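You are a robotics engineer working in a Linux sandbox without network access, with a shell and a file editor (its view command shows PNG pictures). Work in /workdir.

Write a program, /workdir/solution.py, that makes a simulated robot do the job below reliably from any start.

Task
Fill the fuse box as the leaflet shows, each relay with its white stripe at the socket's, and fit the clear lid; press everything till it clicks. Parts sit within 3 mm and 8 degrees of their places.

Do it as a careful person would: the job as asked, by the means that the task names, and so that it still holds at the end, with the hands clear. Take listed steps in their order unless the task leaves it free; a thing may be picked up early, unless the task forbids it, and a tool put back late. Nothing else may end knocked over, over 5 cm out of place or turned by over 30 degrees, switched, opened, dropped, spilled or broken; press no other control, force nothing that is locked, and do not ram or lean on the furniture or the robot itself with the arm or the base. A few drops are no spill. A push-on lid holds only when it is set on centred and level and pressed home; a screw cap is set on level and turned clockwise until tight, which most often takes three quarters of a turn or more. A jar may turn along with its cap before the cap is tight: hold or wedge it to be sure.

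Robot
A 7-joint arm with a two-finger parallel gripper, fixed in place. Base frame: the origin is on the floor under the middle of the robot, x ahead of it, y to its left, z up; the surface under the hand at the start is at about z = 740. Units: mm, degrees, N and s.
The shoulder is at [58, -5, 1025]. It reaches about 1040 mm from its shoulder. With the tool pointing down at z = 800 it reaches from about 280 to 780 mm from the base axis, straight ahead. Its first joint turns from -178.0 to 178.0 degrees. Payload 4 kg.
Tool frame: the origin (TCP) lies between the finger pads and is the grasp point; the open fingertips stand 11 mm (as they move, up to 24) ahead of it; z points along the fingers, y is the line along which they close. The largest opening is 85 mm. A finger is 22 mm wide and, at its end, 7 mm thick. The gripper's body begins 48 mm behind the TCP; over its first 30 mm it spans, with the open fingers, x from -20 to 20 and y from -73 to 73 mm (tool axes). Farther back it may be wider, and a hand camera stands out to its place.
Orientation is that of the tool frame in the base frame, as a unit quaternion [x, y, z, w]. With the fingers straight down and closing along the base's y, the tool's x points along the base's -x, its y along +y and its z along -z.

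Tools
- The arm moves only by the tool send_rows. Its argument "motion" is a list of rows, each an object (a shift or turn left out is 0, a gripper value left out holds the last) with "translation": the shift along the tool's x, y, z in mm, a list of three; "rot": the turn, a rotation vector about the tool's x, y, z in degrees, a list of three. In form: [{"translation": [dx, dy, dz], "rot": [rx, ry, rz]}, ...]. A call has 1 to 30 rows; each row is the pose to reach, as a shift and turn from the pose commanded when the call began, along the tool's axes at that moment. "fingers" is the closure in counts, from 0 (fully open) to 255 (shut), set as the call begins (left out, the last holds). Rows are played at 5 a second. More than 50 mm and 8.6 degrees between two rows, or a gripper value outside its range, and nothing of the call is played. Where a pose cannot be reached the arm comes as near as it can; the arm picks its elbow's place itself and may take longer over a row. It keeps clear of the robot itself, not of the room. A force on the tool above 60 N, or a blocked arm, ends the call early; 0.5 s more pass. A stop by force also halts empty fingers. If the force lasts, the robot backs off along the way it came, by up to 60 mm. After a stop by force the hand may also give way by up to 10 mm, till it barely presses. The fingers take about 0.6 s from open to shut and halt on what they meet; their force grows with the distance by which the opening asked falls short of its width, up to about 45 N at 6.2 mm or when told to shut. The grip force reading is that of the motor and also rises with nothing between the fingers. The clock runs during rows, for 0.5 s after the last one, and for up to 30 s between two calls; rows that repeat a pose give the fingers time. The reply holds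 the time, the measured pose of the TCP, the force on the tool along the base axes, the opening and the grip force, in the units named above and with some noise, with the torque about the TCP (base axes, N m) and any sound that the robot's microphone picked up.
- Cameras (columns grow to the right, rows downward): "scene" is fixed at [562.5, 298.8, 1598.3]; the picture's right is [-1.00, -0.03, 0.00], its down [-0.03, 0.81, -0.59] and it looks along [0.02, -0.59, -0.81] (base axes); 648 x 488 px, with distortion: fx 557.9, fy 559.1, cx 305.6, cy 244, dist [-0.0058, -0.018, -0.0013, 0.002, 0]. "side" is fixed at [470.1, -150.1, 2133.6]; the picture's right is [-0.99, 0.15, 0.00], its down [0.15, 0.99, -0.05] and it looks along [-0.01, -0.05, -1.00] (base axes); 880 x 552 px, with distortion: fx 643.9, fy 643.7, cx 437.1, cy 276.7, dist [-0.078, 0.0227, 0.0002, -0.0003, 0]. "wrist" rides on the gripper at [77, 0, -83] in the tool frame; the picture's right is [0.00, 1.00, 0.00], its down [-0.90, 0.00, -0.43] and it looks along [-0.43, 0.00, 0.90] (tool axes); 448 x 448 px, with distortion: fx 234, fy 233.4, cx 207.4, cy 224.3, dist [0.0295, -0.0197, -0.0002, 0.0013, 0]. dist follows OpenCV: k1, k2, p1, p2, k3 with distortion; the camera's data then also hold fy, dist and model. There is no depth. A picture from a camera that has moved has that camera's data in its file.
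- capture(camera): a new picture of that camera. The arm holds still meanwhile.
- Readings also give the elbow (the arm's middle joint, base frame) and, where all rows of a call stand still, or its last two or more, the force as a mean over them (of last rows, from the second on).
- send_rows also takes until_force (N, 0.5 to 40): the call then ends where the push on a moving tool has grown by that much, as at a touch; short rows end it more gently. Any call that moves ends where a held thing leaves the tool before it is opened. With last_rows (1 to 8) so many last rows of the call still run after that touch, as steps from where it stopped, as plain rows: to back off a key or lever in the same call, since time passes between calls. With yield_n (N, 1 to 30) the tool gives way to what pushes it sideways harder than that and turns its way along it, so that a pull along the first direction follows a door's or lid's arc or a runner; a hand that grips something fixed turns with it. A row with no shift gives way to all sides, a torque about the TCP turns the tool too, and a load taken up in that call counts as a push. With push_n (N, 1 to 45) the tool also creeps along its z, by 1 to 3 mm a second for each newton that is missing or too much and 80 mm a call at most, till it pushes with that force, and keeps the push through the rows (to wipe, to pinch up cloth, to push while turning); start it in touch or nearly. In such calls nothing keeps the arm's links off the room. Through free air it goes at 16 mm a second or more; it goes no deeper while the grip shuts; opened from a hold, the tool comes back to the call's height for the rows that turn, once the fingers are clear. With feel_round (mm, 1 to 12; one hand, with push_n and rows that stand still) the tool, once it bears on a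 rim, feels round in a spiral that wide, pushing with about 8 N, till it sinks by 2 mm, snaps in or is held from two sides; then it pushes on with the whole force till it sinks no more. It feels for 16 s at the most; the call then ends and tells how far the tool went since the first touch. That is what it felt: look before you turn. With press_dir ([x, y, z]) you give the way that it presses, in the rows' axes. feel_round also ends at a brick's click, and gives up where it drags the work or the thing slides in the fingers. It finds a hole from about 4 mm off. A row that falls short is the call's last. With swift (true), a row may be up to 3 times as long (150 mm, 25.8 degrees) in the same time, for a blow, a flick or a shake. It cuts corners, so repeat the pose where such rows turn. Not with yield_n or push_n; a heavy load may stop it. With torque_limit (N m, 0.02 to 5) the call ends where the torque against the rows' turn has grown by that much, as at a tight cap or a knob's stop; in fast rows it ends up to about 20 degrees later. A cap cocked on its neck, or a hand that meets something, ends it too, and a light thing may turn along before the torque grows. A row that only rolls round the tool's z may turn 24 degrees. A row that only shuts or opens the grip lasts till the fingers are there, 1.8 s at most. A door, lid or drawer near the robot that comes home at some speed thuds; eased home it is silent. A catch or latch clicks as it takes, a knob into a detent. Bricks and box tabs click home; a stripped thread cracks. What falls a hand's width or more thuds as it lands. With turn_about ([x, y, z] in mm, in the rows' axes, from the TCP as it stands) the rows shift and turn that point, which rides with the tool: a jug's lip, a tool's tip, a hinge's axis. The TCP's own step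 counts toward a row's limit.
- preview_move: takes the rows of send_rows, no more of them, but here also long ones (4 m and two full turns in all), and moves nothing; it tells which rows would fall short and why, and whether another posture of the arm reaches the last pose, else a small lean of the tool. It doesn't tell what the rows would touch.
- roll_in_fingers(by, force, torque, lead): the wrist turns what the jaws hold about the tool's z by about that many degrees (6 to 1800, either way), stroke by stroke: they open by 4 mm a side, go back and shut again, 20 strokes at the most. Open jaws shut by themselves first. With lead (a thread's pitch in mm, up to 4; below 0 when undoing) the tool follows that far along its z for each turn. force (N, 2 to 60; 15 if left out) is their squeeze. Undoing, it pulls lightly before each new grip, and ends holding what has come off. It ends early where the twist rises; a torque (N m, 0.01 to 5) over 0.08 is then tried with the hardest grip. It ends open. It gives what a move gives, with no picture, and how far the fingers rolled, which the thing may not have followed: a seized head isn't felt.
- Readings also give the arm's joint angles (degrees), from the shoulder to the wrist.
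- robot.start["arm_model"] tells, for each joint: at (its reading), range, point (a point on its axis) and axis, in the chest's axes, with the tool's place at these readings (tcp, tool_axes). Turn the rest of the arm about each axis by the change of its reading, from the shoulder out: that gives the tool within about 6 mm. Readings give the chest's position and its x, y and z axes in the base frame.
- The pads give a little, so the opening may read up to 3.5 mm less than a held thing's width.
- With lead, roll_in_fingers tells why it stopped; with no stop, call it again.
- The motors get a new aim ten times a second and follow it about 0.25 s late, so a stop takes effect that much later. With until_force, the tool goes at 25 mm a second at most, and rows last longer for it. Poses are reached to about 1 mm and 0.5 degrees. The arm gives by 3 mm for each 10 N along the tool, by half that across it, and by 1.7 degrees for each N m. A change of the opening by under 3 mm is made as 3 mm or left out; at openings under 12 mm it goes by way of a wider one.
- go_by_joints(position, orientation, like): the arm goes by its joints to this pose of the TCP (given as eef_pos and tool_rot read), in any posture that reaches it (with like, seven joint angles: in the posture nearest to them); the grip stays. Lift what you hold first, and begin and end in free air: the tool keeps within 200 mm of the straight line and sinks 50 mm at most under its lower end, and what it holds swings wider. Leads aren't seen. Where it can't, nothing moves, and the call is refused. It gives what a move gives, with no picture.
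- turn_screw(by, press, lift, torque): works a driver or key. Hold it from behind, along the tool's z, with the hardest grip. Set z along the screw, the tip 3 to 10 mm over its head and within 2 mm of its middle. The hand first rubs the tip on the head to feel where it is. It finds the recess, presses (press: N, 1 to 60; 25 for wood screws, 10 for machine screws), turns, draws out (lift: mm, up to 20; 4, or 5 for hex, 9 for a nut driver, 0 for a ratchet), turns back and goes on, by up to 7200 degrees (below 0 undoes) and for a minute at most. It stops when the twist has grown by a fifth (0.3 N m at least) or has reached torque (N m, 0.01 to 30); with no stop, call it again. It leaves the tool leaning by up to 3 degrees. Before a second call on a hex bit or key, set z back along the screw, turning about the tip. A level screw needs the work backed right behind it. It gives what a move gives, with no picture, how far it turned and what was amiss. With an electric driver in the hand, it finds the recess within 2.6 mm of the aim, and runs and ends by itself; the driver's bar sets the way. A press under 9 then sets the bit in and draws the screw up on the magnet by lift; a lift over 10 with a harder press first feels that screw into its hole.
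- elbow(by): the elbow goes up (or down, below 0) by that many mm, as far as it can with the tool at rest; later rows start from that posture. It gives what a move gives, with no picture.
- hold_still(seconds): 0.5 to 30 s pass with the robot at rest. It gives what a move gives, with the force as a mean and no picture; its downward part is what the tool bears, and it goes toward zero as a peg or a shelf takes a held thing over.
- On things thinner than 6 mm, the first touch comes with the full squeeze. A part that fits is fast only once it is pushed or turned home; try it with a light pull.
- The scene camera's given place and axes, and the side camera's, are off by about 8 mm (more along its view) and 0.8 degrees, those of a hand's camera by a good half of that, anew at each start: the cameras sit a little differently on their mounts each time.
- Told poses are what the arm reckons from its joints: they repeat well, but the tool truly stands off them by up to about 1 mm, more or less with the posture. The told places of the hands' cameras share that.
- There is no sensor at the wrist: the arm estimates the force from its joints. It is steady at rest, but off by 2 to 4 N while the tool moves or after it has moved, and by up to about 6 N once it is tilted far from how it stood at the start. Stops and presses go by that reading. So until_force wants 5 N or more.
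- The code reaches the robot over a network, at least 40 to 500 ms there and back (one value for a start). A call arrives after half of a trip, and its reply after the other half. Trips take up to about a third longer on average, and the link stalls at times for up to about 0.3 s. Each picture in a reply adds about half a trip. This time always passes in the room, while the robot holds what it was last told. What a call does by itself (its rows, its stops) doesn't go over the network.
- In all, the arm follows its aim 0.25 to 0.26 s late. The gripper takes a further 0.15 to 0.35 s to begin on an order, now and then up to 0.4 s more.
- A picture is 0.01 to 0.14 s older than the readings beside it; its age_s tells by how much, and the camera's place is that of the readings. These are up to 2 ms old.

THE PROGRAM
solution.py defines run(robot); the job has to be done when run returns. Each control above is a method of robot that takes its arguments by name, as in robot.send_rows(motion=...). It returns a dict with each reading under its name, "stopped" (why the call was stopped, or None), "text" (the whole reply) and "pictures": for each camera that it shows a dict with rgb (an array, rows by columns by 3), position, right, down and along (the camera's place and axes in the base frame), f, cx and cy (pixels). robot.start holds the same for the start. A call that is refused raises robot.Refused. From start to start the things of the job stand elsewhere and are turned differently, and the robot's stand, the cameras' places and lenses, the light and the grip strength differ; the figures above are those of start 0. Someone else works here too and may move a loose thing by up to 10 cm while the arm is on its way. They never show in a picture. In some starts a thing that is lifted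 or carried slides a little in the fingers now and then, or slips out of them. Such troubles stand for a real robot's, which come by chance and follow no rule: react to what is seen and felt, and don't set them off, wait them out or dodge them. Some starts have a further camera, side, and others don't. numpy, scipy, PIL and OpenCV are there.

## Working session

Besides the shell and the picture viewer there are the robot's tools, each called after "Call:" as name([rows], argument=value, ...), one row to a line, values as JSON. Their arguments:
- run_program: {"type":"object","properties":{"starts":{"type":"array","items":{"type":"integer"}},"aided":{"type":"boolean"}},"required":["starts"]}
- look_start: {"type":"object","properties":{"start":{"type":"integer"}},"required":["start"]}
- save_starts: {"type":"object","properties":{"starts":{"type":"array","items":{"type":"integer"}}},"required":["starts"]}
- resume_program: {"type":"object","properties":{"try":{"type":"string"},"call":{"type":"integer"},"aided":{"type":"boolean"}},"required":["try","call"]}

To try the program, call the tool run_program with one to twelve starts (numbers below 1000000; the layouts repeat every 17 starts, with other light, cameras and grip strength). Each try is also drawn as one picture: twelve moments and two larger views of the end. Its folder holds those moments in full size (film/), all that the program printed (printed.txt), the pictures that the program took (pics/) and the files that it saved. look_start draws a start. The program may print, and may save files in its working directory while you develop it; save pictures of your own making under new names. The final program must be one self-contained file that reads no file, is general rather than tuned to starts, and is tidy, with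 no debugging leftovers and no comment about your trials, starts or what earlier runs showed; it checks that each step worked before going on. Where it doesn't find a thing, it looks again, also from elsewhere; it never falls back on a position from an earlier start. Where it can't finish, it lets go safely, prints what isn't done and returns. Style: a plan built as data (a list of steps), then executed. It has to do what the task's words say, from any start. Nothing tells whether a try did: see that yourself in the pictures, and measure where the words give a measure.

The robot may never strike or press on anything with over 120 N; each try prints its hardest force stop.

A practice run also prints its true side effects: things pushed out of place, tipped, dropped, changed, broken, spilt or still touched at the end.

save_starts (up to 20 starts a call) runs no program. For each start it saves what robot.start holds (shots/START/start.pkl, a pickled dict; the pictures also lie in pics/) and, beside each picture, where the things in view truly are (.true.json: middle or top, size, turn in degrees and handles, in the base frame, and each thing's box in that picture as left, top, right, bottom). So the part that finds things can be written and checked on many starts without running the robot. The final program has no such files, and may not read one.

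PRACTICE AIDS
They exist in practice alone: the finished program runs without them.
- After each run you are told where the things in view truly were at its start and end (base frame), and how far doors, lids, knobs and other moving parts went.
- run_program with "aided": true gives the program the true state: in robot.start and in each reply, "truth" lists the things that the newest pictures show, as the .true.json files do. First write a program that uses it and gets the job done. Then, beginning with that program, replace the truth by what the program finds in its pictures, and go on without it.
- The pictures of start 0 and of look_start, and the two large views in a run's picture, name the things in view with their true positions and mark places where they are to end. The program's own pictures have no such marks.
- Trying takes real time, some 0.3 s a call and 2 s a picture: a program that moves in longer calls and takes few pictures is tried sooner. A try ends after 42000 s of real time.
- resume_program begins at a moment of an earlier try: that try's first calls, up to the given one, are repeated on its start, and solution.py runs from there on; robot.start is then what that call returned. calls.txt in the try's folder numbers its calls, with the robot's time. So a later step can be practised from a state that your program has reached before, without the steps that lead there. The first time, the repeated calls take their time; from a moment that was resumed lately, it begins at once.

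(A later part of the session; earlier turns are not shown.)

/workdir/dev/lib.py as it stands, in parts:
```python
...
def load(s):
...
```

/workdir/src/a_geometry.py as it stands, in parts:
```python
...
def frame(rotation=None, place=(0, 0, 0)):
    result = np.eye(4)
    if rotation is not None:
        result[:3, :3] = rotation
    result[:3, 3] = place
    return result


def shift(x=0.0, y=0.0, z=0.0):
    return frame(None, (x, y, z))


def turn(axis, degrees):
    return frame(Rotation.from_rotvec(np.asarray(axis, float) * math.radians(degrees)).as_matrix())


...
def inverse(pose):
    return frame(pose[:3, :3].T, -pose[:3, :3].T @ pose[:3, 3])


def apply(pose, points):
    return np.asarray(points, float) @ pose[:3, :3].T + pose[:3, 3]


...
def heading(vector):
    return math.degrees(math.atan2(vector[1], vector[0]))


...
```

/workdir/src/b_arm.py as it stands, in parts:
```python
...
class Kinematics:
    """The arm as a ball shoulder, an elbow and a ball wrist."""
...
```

```bash
cd /workdir && cat dev/calib.py dev/head.py dev/e5.py dev/e3.py dev/t.py dev/vis.py
```

```text
from lib import *
RX=(-57,-19,19,57); FX=range(-66,67,22)
spans=[(-102,102,-64,64,0.5,8),(-85,85,-52,52,8,25),(-81.5,81.5,-48.5,48.5,25,31)]+[(x-17.1,x+17.1,9.9,44.1,31,56) for x in RX]+[(x-9.8,x+9.8,-34.8,-17.2,31,41.5) for x in FX]
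marks=[m for x in RX for m in((x-11.1,x+11.1,9.7,11.7,56,56),(x-11.1,x+11.1,9.7,9.7,46.5,56))]
A=Shape(spans,marks,3); out={}
for s in (5,6,10,11,13,14,15):
    B,th,views,off=load(s); bv=[v for v in views if v.tag=='box']
    sp=[10,10,10,3,5,5,8,1,1,1]
    rel=lambda x,views=bv:[inverse(v.pose@nudge(x[4:]))@B@nudge(np.r_[x[:3],0,0,x[3]]) for v in views]
    x0,su=fit_edges(A,bv,rel,sp,[(r,'grey') for r in(16,10,5,3)])
    vs=[v for v in views if v.tag in('box','survey')]
    x,su=fit_edges(A,vs,lambda x:rel(x+x0,vs),sp,[(r,None) for r in(2.5,2,1.5,1.5)]); out[s]=x0+x; print(s,x0+x)
pickle.dump(out,open('dev/calib.pkl','wb'))
import pickle,time,re
def run(robot):
    arm=Arm(robot); K=arm.kinematics; log=[]
    th={ (t['name'],tuple(t['centre'])):t for t in robot.start['truth']}
    o=[t for t in th.values() if t['name']=='orange relay'][0]
    B=frame(None,[o['centre'][0],o['centre'][1],749])@turn(Z,o['yaw'])@shift(205,100); Bi=inverse(B)
    obst=Solids.spans((-900,900,-450,400,-100,0),(-102,102,-64,64,0,60),(-400,-110,-60,140,0,66),(-240,220,150,400,0,100),(-240,220,200,400,0,200),(-240,220,250,400,0,270),(-900,900,350,500,0,900),(600,900,-900,900,0,900),(-800,-420,-250,100,0,100)).at(B)
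    def say(tag):
        s=arm.state; T=Bi@arm.pose
        extra=[l for l in s['text'].split('\n') if re.search('sound|click|heard|felt|thud|sank|touch',l)]
        print(tag,T[:3,3].round(1),'F',(Bi[:3,:3]@s['wrist_force']).round(1),'op',s['opening'],s['grasp_force'],s['stopped'],extra,{k:v for k,v in s.items() if k not in robot.start and k not in('truth','text','stopped')} if 0 else '')
    def snap(tag):
        c=robot.capture(camera='wrist'); log.append({**arm.state,**c,'tag':tag})
        return c['truth']
    def where(name,tr): print('   truth',[(apply(Bi,t['centre']).round(1).tolist(),(t['yaw']-o['yaw'])%360,t['tilt']) for t in tr if t['name']==name])
    def at(x,y,z,yaw): return B@shift(x,y,z)@turn(Z,yaw)@DOWN
import pickle,time,re
def run(robot):
    arm=Arm(robot); K=arm.kinematics; log=[]
    th={ (t['name'],tuple(t['centre'])):t for t in robot.start['truth']}
    o=[t for t in th.values() if t['name']=='orange relay'][0]
    B=frame(None,[o['centre'][0],o['centre'][1],749])@turn(Z,o['yaw'])@shift(205,100); Bi=inverse(B)
    obst=Solids.spans((-900,900,-450,400,-100,0),(-102,102,-64,64,0,60),(-400,-110,-60,140,0,66),(-240,220,150,400,0,100),(-240,220,200,400,0,200),(-240,220,250,400,0,270),(-900,900,350,500,0,900),(600,900,-900,900,0,900),(-800,-420,-250,100,0,100)).at(B)
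    def say(tag):
        s=arm.state; T=Bi@arm.pose
        extra=[l for l in s['text'].split('\n') if re.search('sound|click|heard|felt|thud|sank|touch',l)]
        print(tag,T[:3,3].round(1),'F',(Bi[:3,:3]@s['wrist_force']).round(1),'op',s['opening'],s['grasp_force'],s['stopped'],extra,{k:v for k,v in s.items() if k not in robot.start and k not in('truth','text','stopped')} if 0 else '')
    def snap(tag):
        c=robot.capture(camera='wrist'); log.append({**arm.state,**c,'tag':tag})
        return c['truth']
    def where(name,tr): print('   truth',[(apply(Bi,t['centre']).round(1).tolist(),(t['yaw']-o['yaw'])%360,t['tilt']) for t in tr if t['name']==name])
    def at(x,y,z,yaw): return B@shift(x,y,z)@turn(Z,yaw)@DOWN

    tip=tip_depth(12); G=at(200,-75,24-9+tip,-180)
    arm.grip(28); arm.travel(G@shift(z=-60),obst); arm.follow([G]); arm.grip(0); arm.follow([G@shift(z=-90)])
    z0=42+24-9+tip
    arm.travel(at(-22,-26,z0+30,-180),obst)
    def probe(x,y):
        H=at(x,y,z0+4,-180); arm.follow([H]); p=(Bi@arm.pose)[:3,3]
        arm.follow([H@shift(z=9)],until_force=5,rest=0); T=(Bi@arm.pose)[:3,3]
        print('probe',x,y,p.round(1),T.round(1),'sunk %.1f'%(z0-T[2]),bool(arm.state['stopped']),arm.state['wrist_force'])
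        arm.follow([arm.pose@shift(z=-10)],rest=0)
    for y in (-28,-27.5,-27,-26.5,-26,-25.5,-25,-24.5): probe(-22,y)
    for x in (-24,-23.5,-23,-22.5,-21.5,-21,-20.5,-20): probe(x,-26)
    where('green fuse',snap('x'))
    for dx,dy in ((2,2),):
        H=at(-22+dx,-26+dy,z0+4,-180); arm.follow([H]); arm.follow([H@shift(z=9)],until_force=5,rest=0); say('touch')
        t=arm.state['time_s']; arm.send([np.eye(4)]*3,push_n=12,feel_round=4); say('feel'); print(arm.state['time_s']-t,arm.state['text'].split('chest axes')[1][60:]); where('green fuse',snap('x'))
    for f in (15,20,25,30):
        arm.send([np.eye(4)]*6,push_n=f); say('push%d'%f); where('green fuse',snap('x'))
    arm.grip(18); say('open'); arm.follow([arm.pose@shift(z=-40)]); where('green fuse',snap('released'))
    arm.grip(0); P=at(-22,-26,100,-180); arm.follow([P])
    arm.follow([P@shift(z=60)],until_force=6,rest=0); say('touch top')
    for f in (20,30,45):
        arm.send([np.eye(4)]*6,push_n=f); say('press%d'%f)
    arm.follow([P@shift(z=-40)]); where('green fuse',snap('pressed'))
    # lid
    l=[t for t in th.values() if 'lid' in t['name']][0]; c=apply(Bi,l['centre']); ly=l['yaw']-o['yaw']
    G=at(c[0],c[1],64-11+tip,ly%180-360+0); arm.grip(40)
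    arm.travel(G@shift(z=-60),obst); snap('lid'); arm.follow([G]); arm.grip(0); say('lid grip'); snap('lid'); arm.follow([G@shift(z=-100)]); say('lifted'); where('clear lid',snap('lid'))
    H=at(0,0,64-11+tip+75,-180); arm.follow([at(0,0,64-11+tip+100,-180),H]); where('clear lid',snap('lid'))
    arm.follow([H@shift(z=70)],until_force=6,rest=0); say('touch'); where('clear lid',snap('lid'))
    for f in (10,20,30,40):
        arm.send([np.eye(4)]*6,push_n=f); say('push%d'%f); where('clear lid',snap('x'))
    arm.grip(30); arm.follow([arm.pose@shift(z=-80)]); where('clear lid',snap('lid'))
    pickle.dump((B,list(th.values()),log),open('log.pkl','wb'))
import pickle,time
def run(robot):
    arm=Arm(robot); K=arm.kinematics; log=[]
    th={ (t['name'],tuple(t['centre'])):t for t in robot.start['truth']}
    o=[t for t in th.values() if t['name']=='orange relay'][0]
    B=frame(None,[o['centre'][0],o['centre'][1],749])@turn(Z,o['yaw'])@shift(205,100)

    obst=Solids.spans((-900,900,-450,400,-100,0),(-102,102,-64,64,0,60),(-400,-110,-60,140,0,66),(-240,220,150,400,0,100),(-240,220,200,400,0,200),(-240,220,250,400,0,270),(-900,900,350,500,0,900),(600,900,-900,900,0,900),(-800,-420,-250,100,0,100)).at(B)
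    def snap(tag):
        c=robot.capture(camera='wrist'); log.append({**arm.state,**c,'tag':tag})
        for t in c['truth']: th[(t['name'],tuple(t['centre']))]=t
    def view(p,az,el,dist,yaws,tag,off=(0,)):
        # camera at azimuth az, elevation el from p
        eye=p+dist*np.array([math.cos(math.radians(el))*math.cos(math.radians(az)),math.cos(math.radians(el))*math.sin(math.radians(az)),math.sin(math.radians(el))])
        cands=[]
        out=heading(p-K.shoulder)
        for yaw in range(-150,151,15):
            for tilt in range(-20,51,10):
                for roll in (-30,-15,0,15,30):
                    R=turn(Z,out+yaw+180)@DOWN@turn(Y,tilt)@turn(X,roll); C=R@CAMERA; C[:3,3]=eye
                    d=apply(inverse(C),p)
                    if d[2]>0 and abs(d[0]/d[2])<.5 and -.6<d[1]/d[2]<.02: cands.append(C@inverse(CAMERA))
        cands=np.array(cands); q,c=K.strain(cands); c=c+(np.abs(q-arm.joints).max(-1)/40); c=c.min(1)
        g=hand(85).gap(obst,cands); c[g<22]=np.inf
        if not np.isfinite(c.min()): print('no view',tag); return
        T=cands[c.argmin()]
        try: arm.travel(T,obst)
        except Trouble as e: print('trouble',e); return

        snap(tag)
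    def at(x,y,z): return apply(B,(x,y,z))
    byaw=o['yaw']
    def fixed(x,y,yaw,tilt,dist,tag):
        C=B@turn(Z,yaw)@DOWN@turn(Y,tilt)@CAMERA; C[:3,3]=at(x,y,30); T=C@shift(z=-dist)@inverse(CAMERA)
        try: arm.travel(T,obst)
        except Trouble as e: print('trouble',tag,e); return

        snap(tag); return T
    fixed(0,-30,-90,20,300,'box')
    fixed(0,0,-90,25,190,'box')
    fixed(0,-20,-170,0,190,'box')
    fixed(0,-10,-140,25,190,'box')
    fixed(0,-20,-10,0,190,'box')
    T=fixed(0,-10,-40,25,190,'box')
    if T is not None:
        for k in range(4):
            pass
    for x,y in ((150,-170),(330,-170),(330,0),(150,0),(-130,-170),(-300,-130),(-260,0)):
        fixed(x,y,-90,25 if x>0 else 35,270,'survey')
    for t in sorted(list(th.values()),key=lambda t:apply(inverse(B),t['centre'])[0]):
        if 'size' not in t or t['size'][0]>180: continue
        p=np.array(t['centre']); out=heading(p-K.shoulder)
        d=230 if 'lid' in t['name'] else 160
        for az,el in ((180,62),(70,66),(-70,66)):
            view(p,out+az,el,d,None,t['name']+str(t['centre']))
    pickle.dump((B,list(th.values()),log),open('log.pkl','wb'))
from lib import *
import collections
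D=collections.defaultdict(list)
for s in (5,6,10,11,13,14,15):
    B,th,views=loadc(s); rng=np.random.default_rng(s)
    for t in th:
        if not t['views'] or 'fuse' not in t['name'] or 'white' in t['name'] or t['tilt']!=90: continue
        col,k=t['name'].split(); kind=FUSE; vs=t['views']
        poses=np.array([frame(None,t['centre'])@turn(Z,y)@q for q in QUARTER_TURNS for y in range(0,90,30)])
        P=search(kind,col,vs,poses,np.array([3,3,3,10,10,12]))
        R=[sharpen(kind,vs,p) for p in P]; p=max(R,key=lambda r:r[1])[0]
        out=[]
        for side in(-1,1):
            f=[unit(apply(inverse(p),v.eye)-12*side*Z)[2]*side for v in vs]; v=vs[int(np.argmax(f))]
            c=tint(sample(v.rgb,v.project(apply(p,LABEL*(1,1,side)))).mean(0))-v.board_tint
            out.append(((complex(*c)/complex(*TINTS[col])).real,max(f),c))
        out.sort(key=lambda o:o[0]); D[col].append(f"{s}: {out[0][0]:.2f}({out[0][1]:.2f}) {out[1][0]:.2f}({out[1][1]:.2f})")
for c in D: print(c,' | '.join(D[c]))
import pickle,cv2,numpy as np
np.set_printoptions(precision=2,suppress=True,linewidth=200)
def grid(ims,n,name):
    ims=list(ims)
    while len(ims)%n: ims.append(ims[0]*0)
    cv2.imwrite(name,np.vstack([np.hstack(ims[i:i+n]) for i in range(0,len(ims),n)]))
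def campose(p):
    C=np.eye(4); C[:3,:3]=np.c_[p['right'],p['down'],p['along']]; C[:3,3]=p['position']
    u,s,v=np.linalg.svd(C[:3,:3]); C[:3,:3]=u@v; return C
def proj(p,X,C=None):
    C=campose(p) if C is None else C
    x=(np.asarray(X,float)-C[:3,3])@C[:3,:3]; x=x[...,:2]/x[...,2:]
    k1,k2,p1,p2,k3=p['dist']; r=(x**2).sum(-1); g=1+k1*r+k2*r*r; a,b=x[...,0],x[...,1]
    return np.stack([p['f']*(a*g+2*p1*a*b+p2*(r+2*a*a))+p['cx'],p['fy']*(b*g+p1*(r+2*b*b)+2*p2*a*b)+p['cy']],-1)
```

```bash
cd /workdir && python - <<'E'
import json,glob,pickle,numpy as np
for s in range(17):
    fs=sorted(glob.glob(f'shots/{s}/pics/*.true.json')) or sorted(glob.glob(f'shots/{s}/*.true.json'))
    st=pickle.load(open(f'shots/{s}/start.pkl','rb'))
    th={}
    for f in fs:
        j=json.load(open(f))
        L=j if isinstance(j,list) else j.get('things',j)
        for t in L:
            th[t['name']+str(t.get('centre'))]=t
    if s==0: print(fs, list(th.values())[0]); print({k:(v if k not in('pictures','arm_model','text') else '...') for k,v in st.items()})
    print(s,list(st['pictures']),st['eef_pos'],len(th))
    if s in(0,5):
        for t in th.values(): print('   ',t['name'],t.get('centre'),t.get('size'),t.get('yaw'),t.get('tilt'))
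E
```

```text
['shots/0/pics/000_scene.true.json', 'shots/0/pics/000_side.true.json', 'shots/0/pics/000_wrist.true.json'] {'name': 'grey relay', 'centre': [747.0, -47.0, 767.0], 'size': [28.0, 28.0, 36.0], 'yaw': -135.0, 'tilt': 0, 'foot_top_z': [749.0, 785.0], 'box': [126, 301, 140, 324]}
{'stopped': None, 'text': '...', 'time_s': 0.0, 'eef_pos': [443.4, 120.9, 1061.3], 'tool_rot': [0.0, 1.0, 0.0, 0.0], 'wrist_force': [0.0, 0.0, 0.0], 'wrist_torque': [0.0, 0.0, 0.0], 'opening': 85.1, 'grasp_force': 0.1, 'joint angles': [-26.0, 24.2, -64.3, 87.4, 21.9, 82.2, 140.6], 'elbow': [206.2, -81.1, 1410.8], 'chest position': [0.0, 0.1, 1024.9], 'chest axes': [[1.0, -0.0002, 0.0], [0.0002, 1.0, 0.0], [0.0, 0.0, 1.0]], 'pictures': '...', 'arm_model': '...'}
0 ['scene', 'wrist', 'side'] [443.4, 120.9, 1061.3] 12
    grey relay [747.0, -47.0, 767.0] [28.0, 28.0, 36.0] -135.0 0
    blue relay [593.0, -74.0, 754.0] [28.0, 28.0, 36.0] 92.0 90
    grey relay [741.0, 19.0, 763.0] [28.0, 28.0, 36.0] 126.0 90
    orange relay [704.0, -89.0, 767.0] [28.0, 28.0, 36.0] -135.0 0
    yellow fuse [335.0, -389.0, 755.0] [14.0, 12.0, 24.0] 134.0 90
    red fuse [504.0, -393.0, 755.0] [14.0, 12.0, 24.0] -177.0 90
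    green fuse [409.0, -504.0, 755.0] [14.0, 12.0, 24.0] 143.0 90
    pink fuse [355.0, -252.0, 746.0] [14.0, 12.0, 24.0] 80.0 90
    green fuse [307.0, -325.0, 746.0] [14.0, 12.0, 24.0] -179.0 90
    blue fuse [296.0, -531.0, 746.0] [14.0, 12.0, 24.0] -119.0 90
    pink fuse [435.0, -449.0, 755.0] [14.0, 12.0, 24.0] 13.0 90
    clear lid [817.0, -160.0, 781.0] [170.0, 104.0, 64.0] -135.0 0
1 ['scene', 'wrist', 'side'] [470.9, -140.9, 1034.6] 15
2 ['scene', 'wrist', 'side'] [332.0, -302.4, 998.6] 15
3 ['scene', 'wrist', 'side'] [471.5, -142.3, 1029.7] 14
4 ['scene', 'wrist', 'side'] [67.9, -446.3, 1034.4] 13
5 ['scene', 'wrist', 'side'] [371.3, -270.9, 1099.8] 15
    grey relay [641.0, -153.0, 767.0] [28.0, 28.0, 36.0] -135.0 0
    blue relay [490.0, -194.0, 758.0] [28.0, 28.0, 36.0] 150.0 90
    grey relay [691.0, -92.0, 763.0] [28.0, 28.0, 36.0] 18.0 90
    orange relay [598.0, -195.0, 767.0] [28.0, 28.0, 36.0] -135.0 0
    yellow fuse [270.0, -492.0, 755.0] [14.0, 12.0, 24.0] 96.0 90
    red fuse [454.0, -528.0, 755.0] [14.0, 12.0, 24.0] -115.0 90
    green fuse [272.0, -572.0, 755.0] [14.0, 12.0, 24.0] -129.0 90
    pink fuse [288.0, -424.0, 755.0] [14.0, 12.0, 24.0] -86.0 90
    green fuse [304.0, -501.0, 755.0] [14.0, 12.0, 24.0] 124.0 90
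    blue fuse [184.0, -497.0, 746.0] [14.0, 12.0, 24.0] 124.0 90
    pink fuse [318.0, -569.0, 755.0] [14.0, 12.0, 24.0] -56.0 90
    clear lid [737.0, -241.0, 781.0] [170.0, 104.0, 64.0] -5.0 0
    engine fuse box [524.0, -411.0, 777.0] [204.0, 128.0, 56.0] -135.0 0
    fuse box board [513.0, -400.0, 744.0] [710.0, 290.0, 9.0] -135.0 0
    white fuse [386.0, -556.0, 761.0] [14.0, 12.0, 24.0] -135.0 0
6 ['scene', 'wrist', 'side'] [429.6, 68.6, 1075.7] 12
7 ['scene', 'wrist', 'side'] [458.4, 32.3, 1050.9] 12
8 ['scene', 'wrist', 'side'] [477.8, -214.3, 1053.1] 15
9 ['scene', 'wrist', 'side'] [473.6, 266.4, 1068.1] 14
10 ['scene', 'wrist', 'side'] [197.6, -414.7, 1022.7] 15
11 ['scene', 'wrist', 'side'] [366.4, -278.1, 1042.6] 15
12 ['scene', 'wrist', 'side'] [457.9, 39.3, 1049.3] 12
13 ['scene', 'wrist', 'side'] [470.3, -149.6, 1011.4] 14
14 ['scene', 'wrist', 'side'] [403.0, -223.2, 1108.2] 12
15 ['scene', 'wrist', 'side'] [217.8, -359.9, 1050.1] 12
16 ['scene', 'wrist', 'side'] [221.2, -426.3, 1056.8] 14
```

View /workdir/start0/pics/000_scene.png

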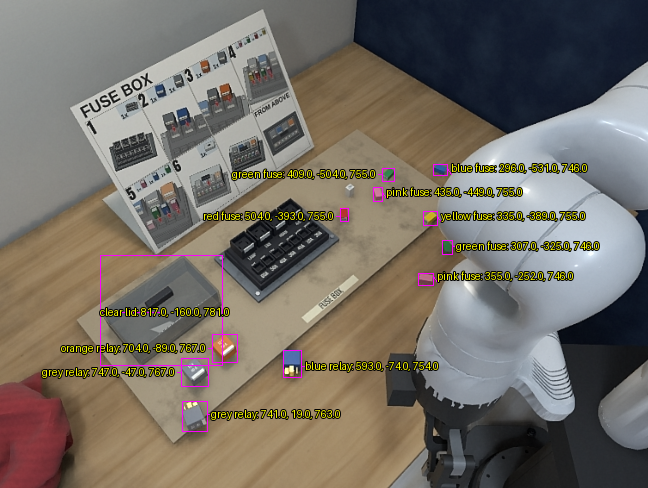

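```bash
cd /workdir && cat > dev/layouts.py <<'E'
from lib import *
def layout(s):
    st=pickle.load(open(f'shots/{s}/start.pkl','rb')); th={}
    for f in sorted(glob.glob(f'shots/{s}/pics/*.true.json')):
        j=json.load(open(f))
        for t in (j if isinstance(j,list) else j['things']): th[t['name']+str(t.get('centre'))]=t
    th=list(th.values())
    b=[t for t in th if t['name']=='engine fuse box']
    o=[t for t in th if t['name']=='orange relay'][0]
    B=frame(None,[*b[0]['centre'][:2],749])@turn(Z,b[0]['yaw']) if b else frame(None,[o['centre'][0],o['centre'][1],749])@turn(Z,o['yaw'])@shift(205,100)
    return st,B,th
if __name__=='__main__':
  for s in range(17):
    st,B,th=layout(s); K=Kinematics(st)
    print(s,'shoulder',apply(inverse(B),K.shoulder).round().astype(int).tolist(),'yaw',round(heading(B[:,0])),' '.join(f"{t['name'][:2]}{t['name'].split()[1][0]}({int(c[0])},{int(c[1])},{int(c[2])}|{int((t['yaw']-heading(B[:,0]))%360)}{'L' if t['tilt']==90 else 'U' if t['tilt']==180 else ''})" for t in th for c in [apply(inverse(B),t['centre']).round()] if 'box' not in t['name'] and 'white' not in t['name'] and 'size' in t))
E
python dev/layouts.py
```

```text
0 shoulder [187, -618, 276] yaw -135 grr(-265,-99,18|0) blr(-137,-189,5|227L) grr(-308,-150,14|261L) orr(-205,-100,18|0) yef(268,-149,6|269L) ref(151,-26,6|318L) grf(297,-15,6|278L) pif(157,-232,-3|215L) grf(243,-214,-3|316L) blf(396,-76,-3|16L) pif(240,-36,6|148L) cll(-235,30,32|0)
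1 shoulder [187, -619, 276] yaw -135 grr(-265,-100,18|0) blr(-71,-182,8|270) grr(-341,-59,14|134L) orr(-205,-100,18|0) yef(233,-140,6|273L) ref(153,54,6|37L) grf(387,-124,-3|258L) pif(154,-133,6|50L) grf(199,-75,12|0) blf(353,-80,6|118L) pif(305,-17,6|132L) cll(-235,30,32|0)
2 shoulder [137, -669, 276] yaw -135 grr(-265,-100,18|0) blr(-163,-182,8|270) grr(-390,-95,5|116L) orr(-205,-100,18|0) yef(254,-121,6|28L) ref(163,61,6|162L) grf(291,-4,6|326L) pif(148,-54,6|337L) grf(211,-117,6|280L) blf(349,-46,6|185L) pif(271,60,6|226L) cll(-286,33,32|194)
3 shoulder [137, -669, 276] yaw -135 grr(-265,-100,18|0) blr(-151,-182,5|276L) grr(-343,-144,14|185L) orr(-205,-100,18|0) yef(285,-105,6|128L) ref(133,-14,6|272L) grf(362,38,3|54) pif(173,-146,6|112L) grf(264,-174,-2|148L) blf(348,-86,6|182L) pif(310,-35,6|358L) cll(-268,21,32|187)
4 shoulder [38, -618, 276] yaw -135 grr(-265,-99,18|0) blr(-128,-157,14|285L) grr(-390,-159,5|125L) orr(-205,-100,18|0) yef(243,-94,6|83L) ref(163,56,6|324L) grf(327,-59,6|271L) pif(171,-135,6|330L) grf(207,-110,6|256L) blf(323,-100,6|284L) pif(282,-26,6|55L) cll(-290,57,32|17)
5 shoulder [37, -619, 276] yaw -135 grr(-265,-100,18|0) blr(-129,-177,9|285L) grr(-344,-107,14|153L) orr(-205,-100,18|0) yef(237,-122,6|231L) ref(132,33,6|20L) grf(292,-64,6|6L) pif(176,-158,6|49L) grf(219,-92,6|259L) blf(301,-180,-3|259L) pif(257,-34,6|79L) cll(-271,30,32|130)
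6 shoulder [88, -669, 276] yaw -135 grr(-264,-100,18|0) blr(-76,-200,9|256U) grr(-314,-35,14|331L) orr(-205,-100,18|0) yef(166,-227,-3|5L) ref(142,49,6|72L) grf(374,-43,-2|250L) pif(132,-82,6|303L) grf(199,-83,6|239L) blf(293,-127,6|33L) pif(243,-17,6|306L) cll(-202,36,32|261)
7 shoulder [88, -668, 276] yaw -135 grr(-264,-100,18|0) blr(-153,-193,5|119L) grr(-339,-131,14|175L) orr(-205,-100,18|0) yef(269,-35,6|107L) ref(167,-7,6|313L) grf(362,46,3|235) pif(134,-95,6|278L) grf(221,-166,4|208) blf(306,-110,6|212L) pif(272,-5,6|337L) cll(-235,30,32|0)
8 shoulder [188, -619, 276] yaw -135 grr(-265,-100,18|0) blr(-122,-116,14|120L) grr(-382,-82,5|141L) orr(-205,-100,18|0) yef(227,-87,6|199L) ref(150,31,6|128L) grf(335,59,6|169L) pif(187,-177,-2|302L) grf(195,-30,6|60L) blf(312,-43,6|199L) pif(216,34,6|150L) cll(-282,33,32|20)
9 shoulder [130, -551, 276] yaw -90 grr(-265,-100,18|360) blr(-85,-146,14|270L) grr(-338,-96,14|91L) orr(-205,-100,18|360) yef(234,-74,6|111L) ref(144,22,6|11L) grf(287,69,6|179L) pif(150,-114,6|107L) grf(200,-75,12|360) blf(370,-97,-2|198L) pif(272,-46,6|354L) cll(-228,1,32|177)
10 shoulder [37, -619, 276] yaw -135 grr(-265,-100,18|0) blr(-173,-189,5|31L) grr(-344,-180,5|53L) orr(-205,-100,18|0) yef(265,-62,6|167L) ref(150,4,12|0) grf(310,-8,6|327L) pif(134,-172,2|188) grf(176,-136,6|245L) blf(323,-165,4|217) pif(223,-40,6|78L) cll(-273,40,32|101)
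11 shoulder [138, -619, 276] yaw -135 grr(-264,-100,18|0) blr(-75,-180,7|263) grr(-310,-76,14|62L) orr(-204,-100,18|0) yef(245,-130,6|116L) ref(148,30,6|83L) grf(301,-47,6|194L) pif(178,-134,6|50L) grf(209,-146,6|22L) blf(338,-72,6|0L) pif(235,-21,6|216L) cll(-204,36,32|5)
12 shoulder [38, -618, 276] yaw -135 grr(-265,-99,18|0) blr(-95,-193,5|145L) grr(-312,-130,14|172L) orr(-205,-100,18|0) yef(250,-75,12|0) ref(146,83,6|208L) grf(282,-23,6|192L) pif(161,-94,6|216L) grf(183,-54,6|272L) blf(314,-128,6|356L) pif(246,-28,6|279L) cll(-253,26,32|337)
13 shoulder [87, -619, 276] yaw -135 grr(-265,-100,18|0) blr(-156,-131,14|182L) grr(-383,-42,5|273L) orr(-206,-100,18|0) yef(233,-101,6|125L) ref(172,-5,6|116L) grf(322,48,6|344L) pif(132,-117,6|277L) grf(199,-75,12|0) blf(317,-71,6|101L) pif(273,-21,6|88L) cll(-235,30,32|0)
14 shoulder [180, -551, 276] yaw -90 grr(-265,-100,18|360) blr(-77,-179,5|92L) grr(-331,-169,12|270) orr(-205,-100,18|360) yef(219,-119,6|39L) ref(141,51,6|263L) grf(290,48,6|26L) pif(158,-52,6|190L) grf(200,-75,12|360) blf(315,-76,6|316L) pif(226,-32,6|6L) cll(-189,19,32|93)
15 shoulder [38, -719, 276] yaw -135 grr(-265,-101,18|0) blr(-70,-156,14|276L) grr(-291,-183,8|270) orr(-205,-100,18|0) yef(221,-174,2|213) ref(160,-39,6|237L) grf(276,-48,6|101L) pif(149,-122,6|165L) grf(181,-147,6|58L) blf(257,-152,6|104L) pif(226,-48,6|177L) cll(-245,50,32|205)
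16 shoulder [87, -619, 276] yaw -135 grr(-265,-100,18|0) blr(-105,-192,5|56L) grr(-314,-66,14|81L) orr(-206,-100,18|0) yef(222,-113,6|249L) ref(161,82,6|229L) grf(272,52,6|9L) pif(156,-19,6|176L) grf(188,-79,6|102L) blf(330,-54,6|133L) pif(238,64,6|135L) cll(-201,24,32|92)
```

```bash
cd /workdir && ls runs v && cat runs/010_start9/printed.txt 2>/dev/null | head -80; ls runs/*/ | head -60
```

```text
runs:
002_start16
003_start1
004_start5
005_start15
005_start6
006_start10
006_start15
006_start6
007_start11
007_start13
007_start14
007_start5
008_start9
009_start9

v:
a.png
b.png
m0.png
m1.png
m2.png
o33.png
o45.png
o5.png
o57.png
runs/002_start16/:
pics

runs/003_start1/:
calls.txt
film
film.png
log.pkl
pics
printed.txt
solution.py

runs/004_start5/:
calls.txt
film
film.png
log.pkl
pics
printed.txt
solution.py

runs/005_start15/:
calls.txt
film
film.png
pics
printed.txt
solution.py

runs/005_start6/:
calls.txt
film
film.png
pics
printed.txt
solution.py

runs/006_start10/:
calls.txt
film
film.png
log.pkl
pics
printed.txt
solution.py

runs/006_start15/:
calls.txt
film
film.png
log.pkl
pics
printed.txt
solution.py

runs/006_start6/:
calls.txt
film
film.png
log.pkl
```

```bash
cd /workdir && cut -c1-260 runs/009_start9/printed.txt | tail -42; echo; cut -c1-220 runs/008_start9/printed.txt | head -50; grep -c go_by runs/00[67]*/calls.txt; wc -l runs/00[67]*/calls.txt
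```

```text
probe -23 -26 [-23.  -26.   85.1] [-23.1 -25.9  78.2] sunk 3.5 False [-0.9, 0.0, 1.9]
probe -22.5 -26 [-22.9 -26.5  86.8] [-22.7 -25.9  77.7] sunk 4.0 True [-2.2, 0.7, 0.4]
probe -21.5 -26 [-21.2 -25.2  85.6] [-22.9 -25.9  77.5] sunk 4.2 False [-0.8, 2.5, 2.1]
probe -21 -26 [-21.8 -26.4  85.4] [-20.6 -25.3  81. ] sunk 0.7 True [-0.2, 0.6, -0.3]
probe -20.5 -26 [-20.7 -26.1  85.3] [-21.1 -25.4  81. ] sunk 0.7 True [-1.0, 0.2, 0.1]
probe -20 -26 [-20.7 -26.3  86.1] [-19.9 -26.1  81. ] sunk 0.7 True [-0.7, 0.1, 0.1]
   truth [([287.0, 69.0, 6.0], 179.0, 90), ([-19.0, -26.0, 64.0], 0.0, 1)]
touch [-20.2 -24.3  80.9] F [-0.1 -0.2  0.2] op 12.2 44.1 stopped in row 1: the force on the tool changed by as much as was asked; the commanded pose now lies on the row's line, as far along as the tool got [] 
feel [-23.  -25.8  70.9] F [-0.7 -0.9 -0.1] op 12.2 43.3 stopped in row 3: it sank and bears again, or is held from two sides; the commanded pose is now the measured one ['the tool went since the first touch: [-2.2, 2.6, -10.0]', 'heard: snap', 'stopped in row
5.699999999999989  snap
stopped in row 3: it sank and bears again, or is held from two sides; the commanded pose is now the measured one
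   truth [([287.0, 69.0, 6.0], 179.0, 90), ([-22.0, -26.0, 44.0], 0.0, 1)]
push15 [-23.  -25.8  70.9] F [ 1.  -5.9 14.8] op 12.2 43.4 None [] 
   truth [([287.0, 69.0, 6.0], 179.0, 90), ([-22.0, -26.0, 44.0], 0.0, 1)]
push20 [-23.  -25.7  70.9] F [ 1.8 -8.4 21.6] op 12.2 43.4 None [] 
   truth [([287.0, 69.0, 6.0], 179.0, 90), ([-22.0, -26.0, 44.0], 0.0, 1)]
push25 [-23.  -25.7  70.8] F [ 2.3 -9.5 24.7] op 12.2 43.9 None [] 
   truth [([287.0, 69.0, 6.0], 179.0, 90), ([-22.0, -26.0, 44.0], 0.0, 1)]
push30 [-22.9 -25.7  70.7] F [  2.7 -11.3  29.8] op 12.2 43.5 None [] 
   truth [([287.0, 69.0, 6.0], 179.0, 90), ([-22.0, -26.0, 44.0], 0.0, 1)]
open [-22.9 -25.8  70.7] F [-0.6 -0.7 -0.8] op 17.6 0.0 None [] 
   truth [([287.0, 69.0, 6.0], 179.0, 90), ([-22.0, -26.0, 44.0], 0.0, 1)]
touch top [-21.8 -25.9  78.9] F [-0.7 -2.8  0.4] op 0.0 35.8 stopped in row 1: the force on the tool changed by as much as was asked; the commanded pose now lies on the row's line, as far along as the tool got [] 
press20 [-21.8 -25.7  78.6] F [ 1.4 -9.6 21.2] op 0.0 33.8 None [] 
press30 [-21.9 -25.7  78.6] F [  2.3 -12.5  29.6] op 0.0 33.8 None [] 
press45 [-21.9 -25.5  78.5] F [  4.2 -16.6  44. ] op 0.0 34.2 None [] 
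   truth [([287.0, 69.0, 6.0], 179.0, 90), ([-22.0, -26.0, 44.0], 0.0, 0)]
lid grip [-227.8    1.    77.4] F [ 1.8 -2.6  0.4] op 14.1 43.7 None [] 
lifted [-227.5    0.6  178.1] F [-0.9 -0.9 -3. ] op 14.1 44.1 None [] 
   truth [([-228.0, 1.0, 133.0], 177.0, 0)]
   truth [([0.0, 0.0, 107.0], 180.0, 0)]
touch [  0.   -0.3 104.8] F [-0.6 -1.3 -1.2] op 14.1 44.2 stopped in row 2: the force on the tool changed by as much as was asked; the commanded pose now lies on the row's line, as far along as the tool got [] 
   truth [([0.0, 0.0, 59.0], 180.0, 0)]
push10 [1.000e-01 2.000e-01 1.047e+02] F [ 0.1 -4.5  8.6] op 14.1 44.1 None [] 
   truth [([0.0, 1.0, 59.0], 180.0, 0)]
push20 [ -0.2  -0.2 103.4] F [ 1.1 -7.1 17.8] op 14.1 43.7 None ['heard: snap'] 
   truth [([0.0, 0.0, 58.0], 180.0, 0)]
push30 [-2.000e-01 -1.000e-01  1.034e+02] F [  1.9 -11.5  28.7] op 14.1 43.7 None [] 
   truth [([0.0, 0.0, 58.0], 180.0, 0)]
push40 [-2.000e-01 -1.000e-01  1.034e+02] F [  2.7 -14.3  37.7] op 14.1 44.0 None [] 
   truth [([0.0, 0.0, 58.0], 180.0, 0)]
   truth [([0.0, 0.0, 58.0], 180.0, 0)]

gripped [-205.6  -99.6   50.5] F [ 0.   0.3 -1.2] op 28.2 43.8 None [] 
lifted [-204.  -100.2  140.1] F [-1.  -1.  -1.4] op 28.2 43.2 None [] 
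   truth [([-204.0, -101.0, 108.0], 0.0, 1)]
hover [ 57.   27.4 100.4] F [ 0.3 -1.4 -0.8] op 28.2 44.1 None [] 
   truth [([57.0, 27.0, 68.0], 0.0, 0)]
touch [56.6 27.8 91.9] F [ 0.3 -0.2  1.7] op 28.2 43.5 stopped in row 1: the force on the tool changed by as much as was asked; the commanded pose now lies on the row's line, as far along as the tool got [] 
time_s: 22.2
eef_pos: [638.8, 73.4, 840.9]
tool_rot: [1.0, -0.001, 0.002, 0.0]
wrist_force: [-0.2, -0.3, 1.7]
wrist_torque: [-0.04, -0.1, -0.04]
opening: 28.2
grasp_force: 43.5
joint angles: [7.4, 47.6, 0.6, 72.6, -0.5, 59.7, -6.8]
elbow: [369.1, 35.0, 1308.0]
joints allow a turn about the tool's z of: [200.0, -210.0]
chest position: [0.1, -0.1, 1024.7]
chest axes: [[1.0, 0.0, 0.0], [0.0, 1.0, 0.0], [0.0, 0.0, 1.0]]
stopped in row 1: the force on the tool changed by as much as was asked; the commanded pose now lies on the row's line, as far along as the tool got
   truth [([57.0, 27.0, 60.0], 0.0, 0)]
push10 [56.7 28.1 90.5] F [ 0.3 -3.2 10. ] op 28.2 43.6 None [] 
push20 [56.7 28.  87.9] F [ 0.6 -6.6 20.4] op 28.2 43.6 None [] 
push30 [56.6 28.1 82.5] F [-0.1 -7.1 25.1] op 28.2 44.0 None ['heard: snap'] 
push40 [56.6 28.1 82.4] F [  0.9 -14.   40.1] op 28.2 44.0 None [] 
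time_s: 29.5
eef_pos: [639.1, 73.4, 831.4]
tool_rot: [1.0, -0.001, 0.005, -0.001]
wrist_force: [-14.0, -0.9, 40.1]
mean force: [-13.0, -0.8, 37.51]
wrist_torque: [-0.04, 0.32, 0.03]
opening: 28.2
grasp_force: 44.0
joint angles: [7.4, 48.2, 0.6, 73.4, -0.6, 57.9, -6.8]
elbow: [371.9, 35.0, 1305.0]
joints allow a turn about the tool's z of: [200.0, -220.0]
chest position: [-1.1, 0.1, 1024.8]
chest axes: [[1.0, 0.0, 0.0011], [0.0, 1.0, 0.0001], [-0.0011, -0.0001, 1.0]]
   truth [([57.0, 27.0, 51.0], 0.0, 0)]
open [56.6 28.  82.4] F [-0.2 -0.8  0.1] op 31.7 0.1 None [] 
   truth [([57.0, 27.0, 51.0], 0.0, 0)]
touch top [56.8 27.4 92. ] F [-0.2 -1.3 -0.3] op 0.0 35.2 stopped in row 1: the force on the tool changed by as much as was asked; the commanded pose now lies on the row's line, as far along as the tool got [] 
tip 24.494309908812504
press20 [56.8 27.6 91.9] F [ 1.1 -8.5 20.4] op 0.0 33.7 None [] 
press30 [56.8 27.6 91.9] F [  1.7 -12.6  31.2] op 0.0 33.6 None [] 
press45 [56.8 27.6 91.8] F [  2.4 -17.7  44.9] op 0.0 33.9 None [] 
   truth [([57.0, 27.0, 51.0], 0.0, 0)]
gripped [199.5 -74.6  39.5] F [ 0.2 -1.6 -0.5] op 12.2 43.5 None [] 
lifted [200.  -76.2 130.5] F [-1.1 -0.9 -1.8] op 12.2 43.7 None [] 
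   truth [([287.0, 69.0, 6.0], 179.0, 90), ([200.0, -76.0, 103.0], 0.0, 2)]
hover [-21.1 -24.7  87.6] F [-0.6 -1.1 -0.7] op 12.2 43.9 None [] 
runs/006_start10/calls.txt:13
runs/006_start15/calls.txt:11
runs/006_start6/calls.txt:18
runs/007_start11/calls.txt:19
runs/007_start13/calls.txt:11
runs/007_start14/calls.txt:10
runs/007_start5/calls.txt:14
  124 runs/006_start10/calls.txt
  125 runs/006_start15/calls.txt
  128 runs/006_start6/calls.txt
  126 runs/007_start11/calls.txt
  113 runs/007_start13/calls.txt
  118 runs/007_start14/calls.txt
  122 runs/007_start5/calls.txt
  856 total
```

```bash
cd /workdir && python - <<'E'
import pickle
B,th,log=pickle.load(open('runs/009_start9/log.pkl','rb'))
for l in log[:3]: print(l['tag'],list(l)); 
print(log[1]['text'])
B,th,log=pickle.load(open('runs/008_start9/log.pkl','rb'))
print([l['tag'] for l in log])
E
head -30 runs/009_start9/calls.txt | cut -c1-250
```

```text
x ['stopped', 'text', 'time_s', 'eef_pos', 'tool_rot', 'wrist_force', 'wrist_torque', 'opening', 'grasp_force', 'joint angles', 'elbow', "joints allow a turn about the tool's z of", 'chest position', 'chest axes', 'truth', 'pictures', 'taken', 'tag']
x ['stopped', 'text', 'time_s', 'eef_pos', 'tool_rot', 'wrist_force', 'mean force', 'wrist_torque', 'opening', 'grasp_force', 'joint angles', 'elbow', "joints allow a turn about the tool's z of", 'the tool went since the first touch', 'chest position', 'chest axes', 'heard', 'stopped in row 3', 'truth', 'pictures', 'taken', 'tag']
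x ['stopped', 'text', 'time_s', 'eef_pos', 'tool_rot', 'wrist_force', 'mean force', 'wrist_torque', 'opening', 'grasp_force', 'joint angles', 'elbow', "joints allow a turn about the tool's z of", 'chest position', 'chest axes', 'truth', 'pictures', 'taken', 'tag']
taken
['above', 'at', 'held', 'lifted', 'hover', 'touch', 'pushed', 'released', 'pressed', 'above', 'at', 'held', 'lifted', 'hover', 'touch', 'pushed', 'released', 'pressed']
1 1.4 s send_rows
2 8.0 s send_rows
3 14.0 s send_rows
4 16.8 s go_by_joints
5 18.0 s send_rows
6 19.4 s send_rows
7 20.8 s send_rows
8 23.2 s send_rows
9 24.2 s send_rows
10 25.5 s send_rows
11 26.3 s send_rows
12 27.3 s send_rows
13 28.6 s send_rows
14 29.4 s send_rows
15 30.4 s send_rows
16 31.7 s send_rows
17 32.5 s send_rows
18 33.5 s send_rows
19 34.4 s send_rows
20 35.2 s send_rows
21 36.2 s send_rows
22 37.7 s send_rows
23 38.5 s send_rows
24 39.5 s send_rows
25 40.4 s send_rows
26 41.3 s send_rows
27 42.3 s send_rows
28 43.5 s send_rows
29 44.4 s send_rows
30 45.4 s send_rows
```

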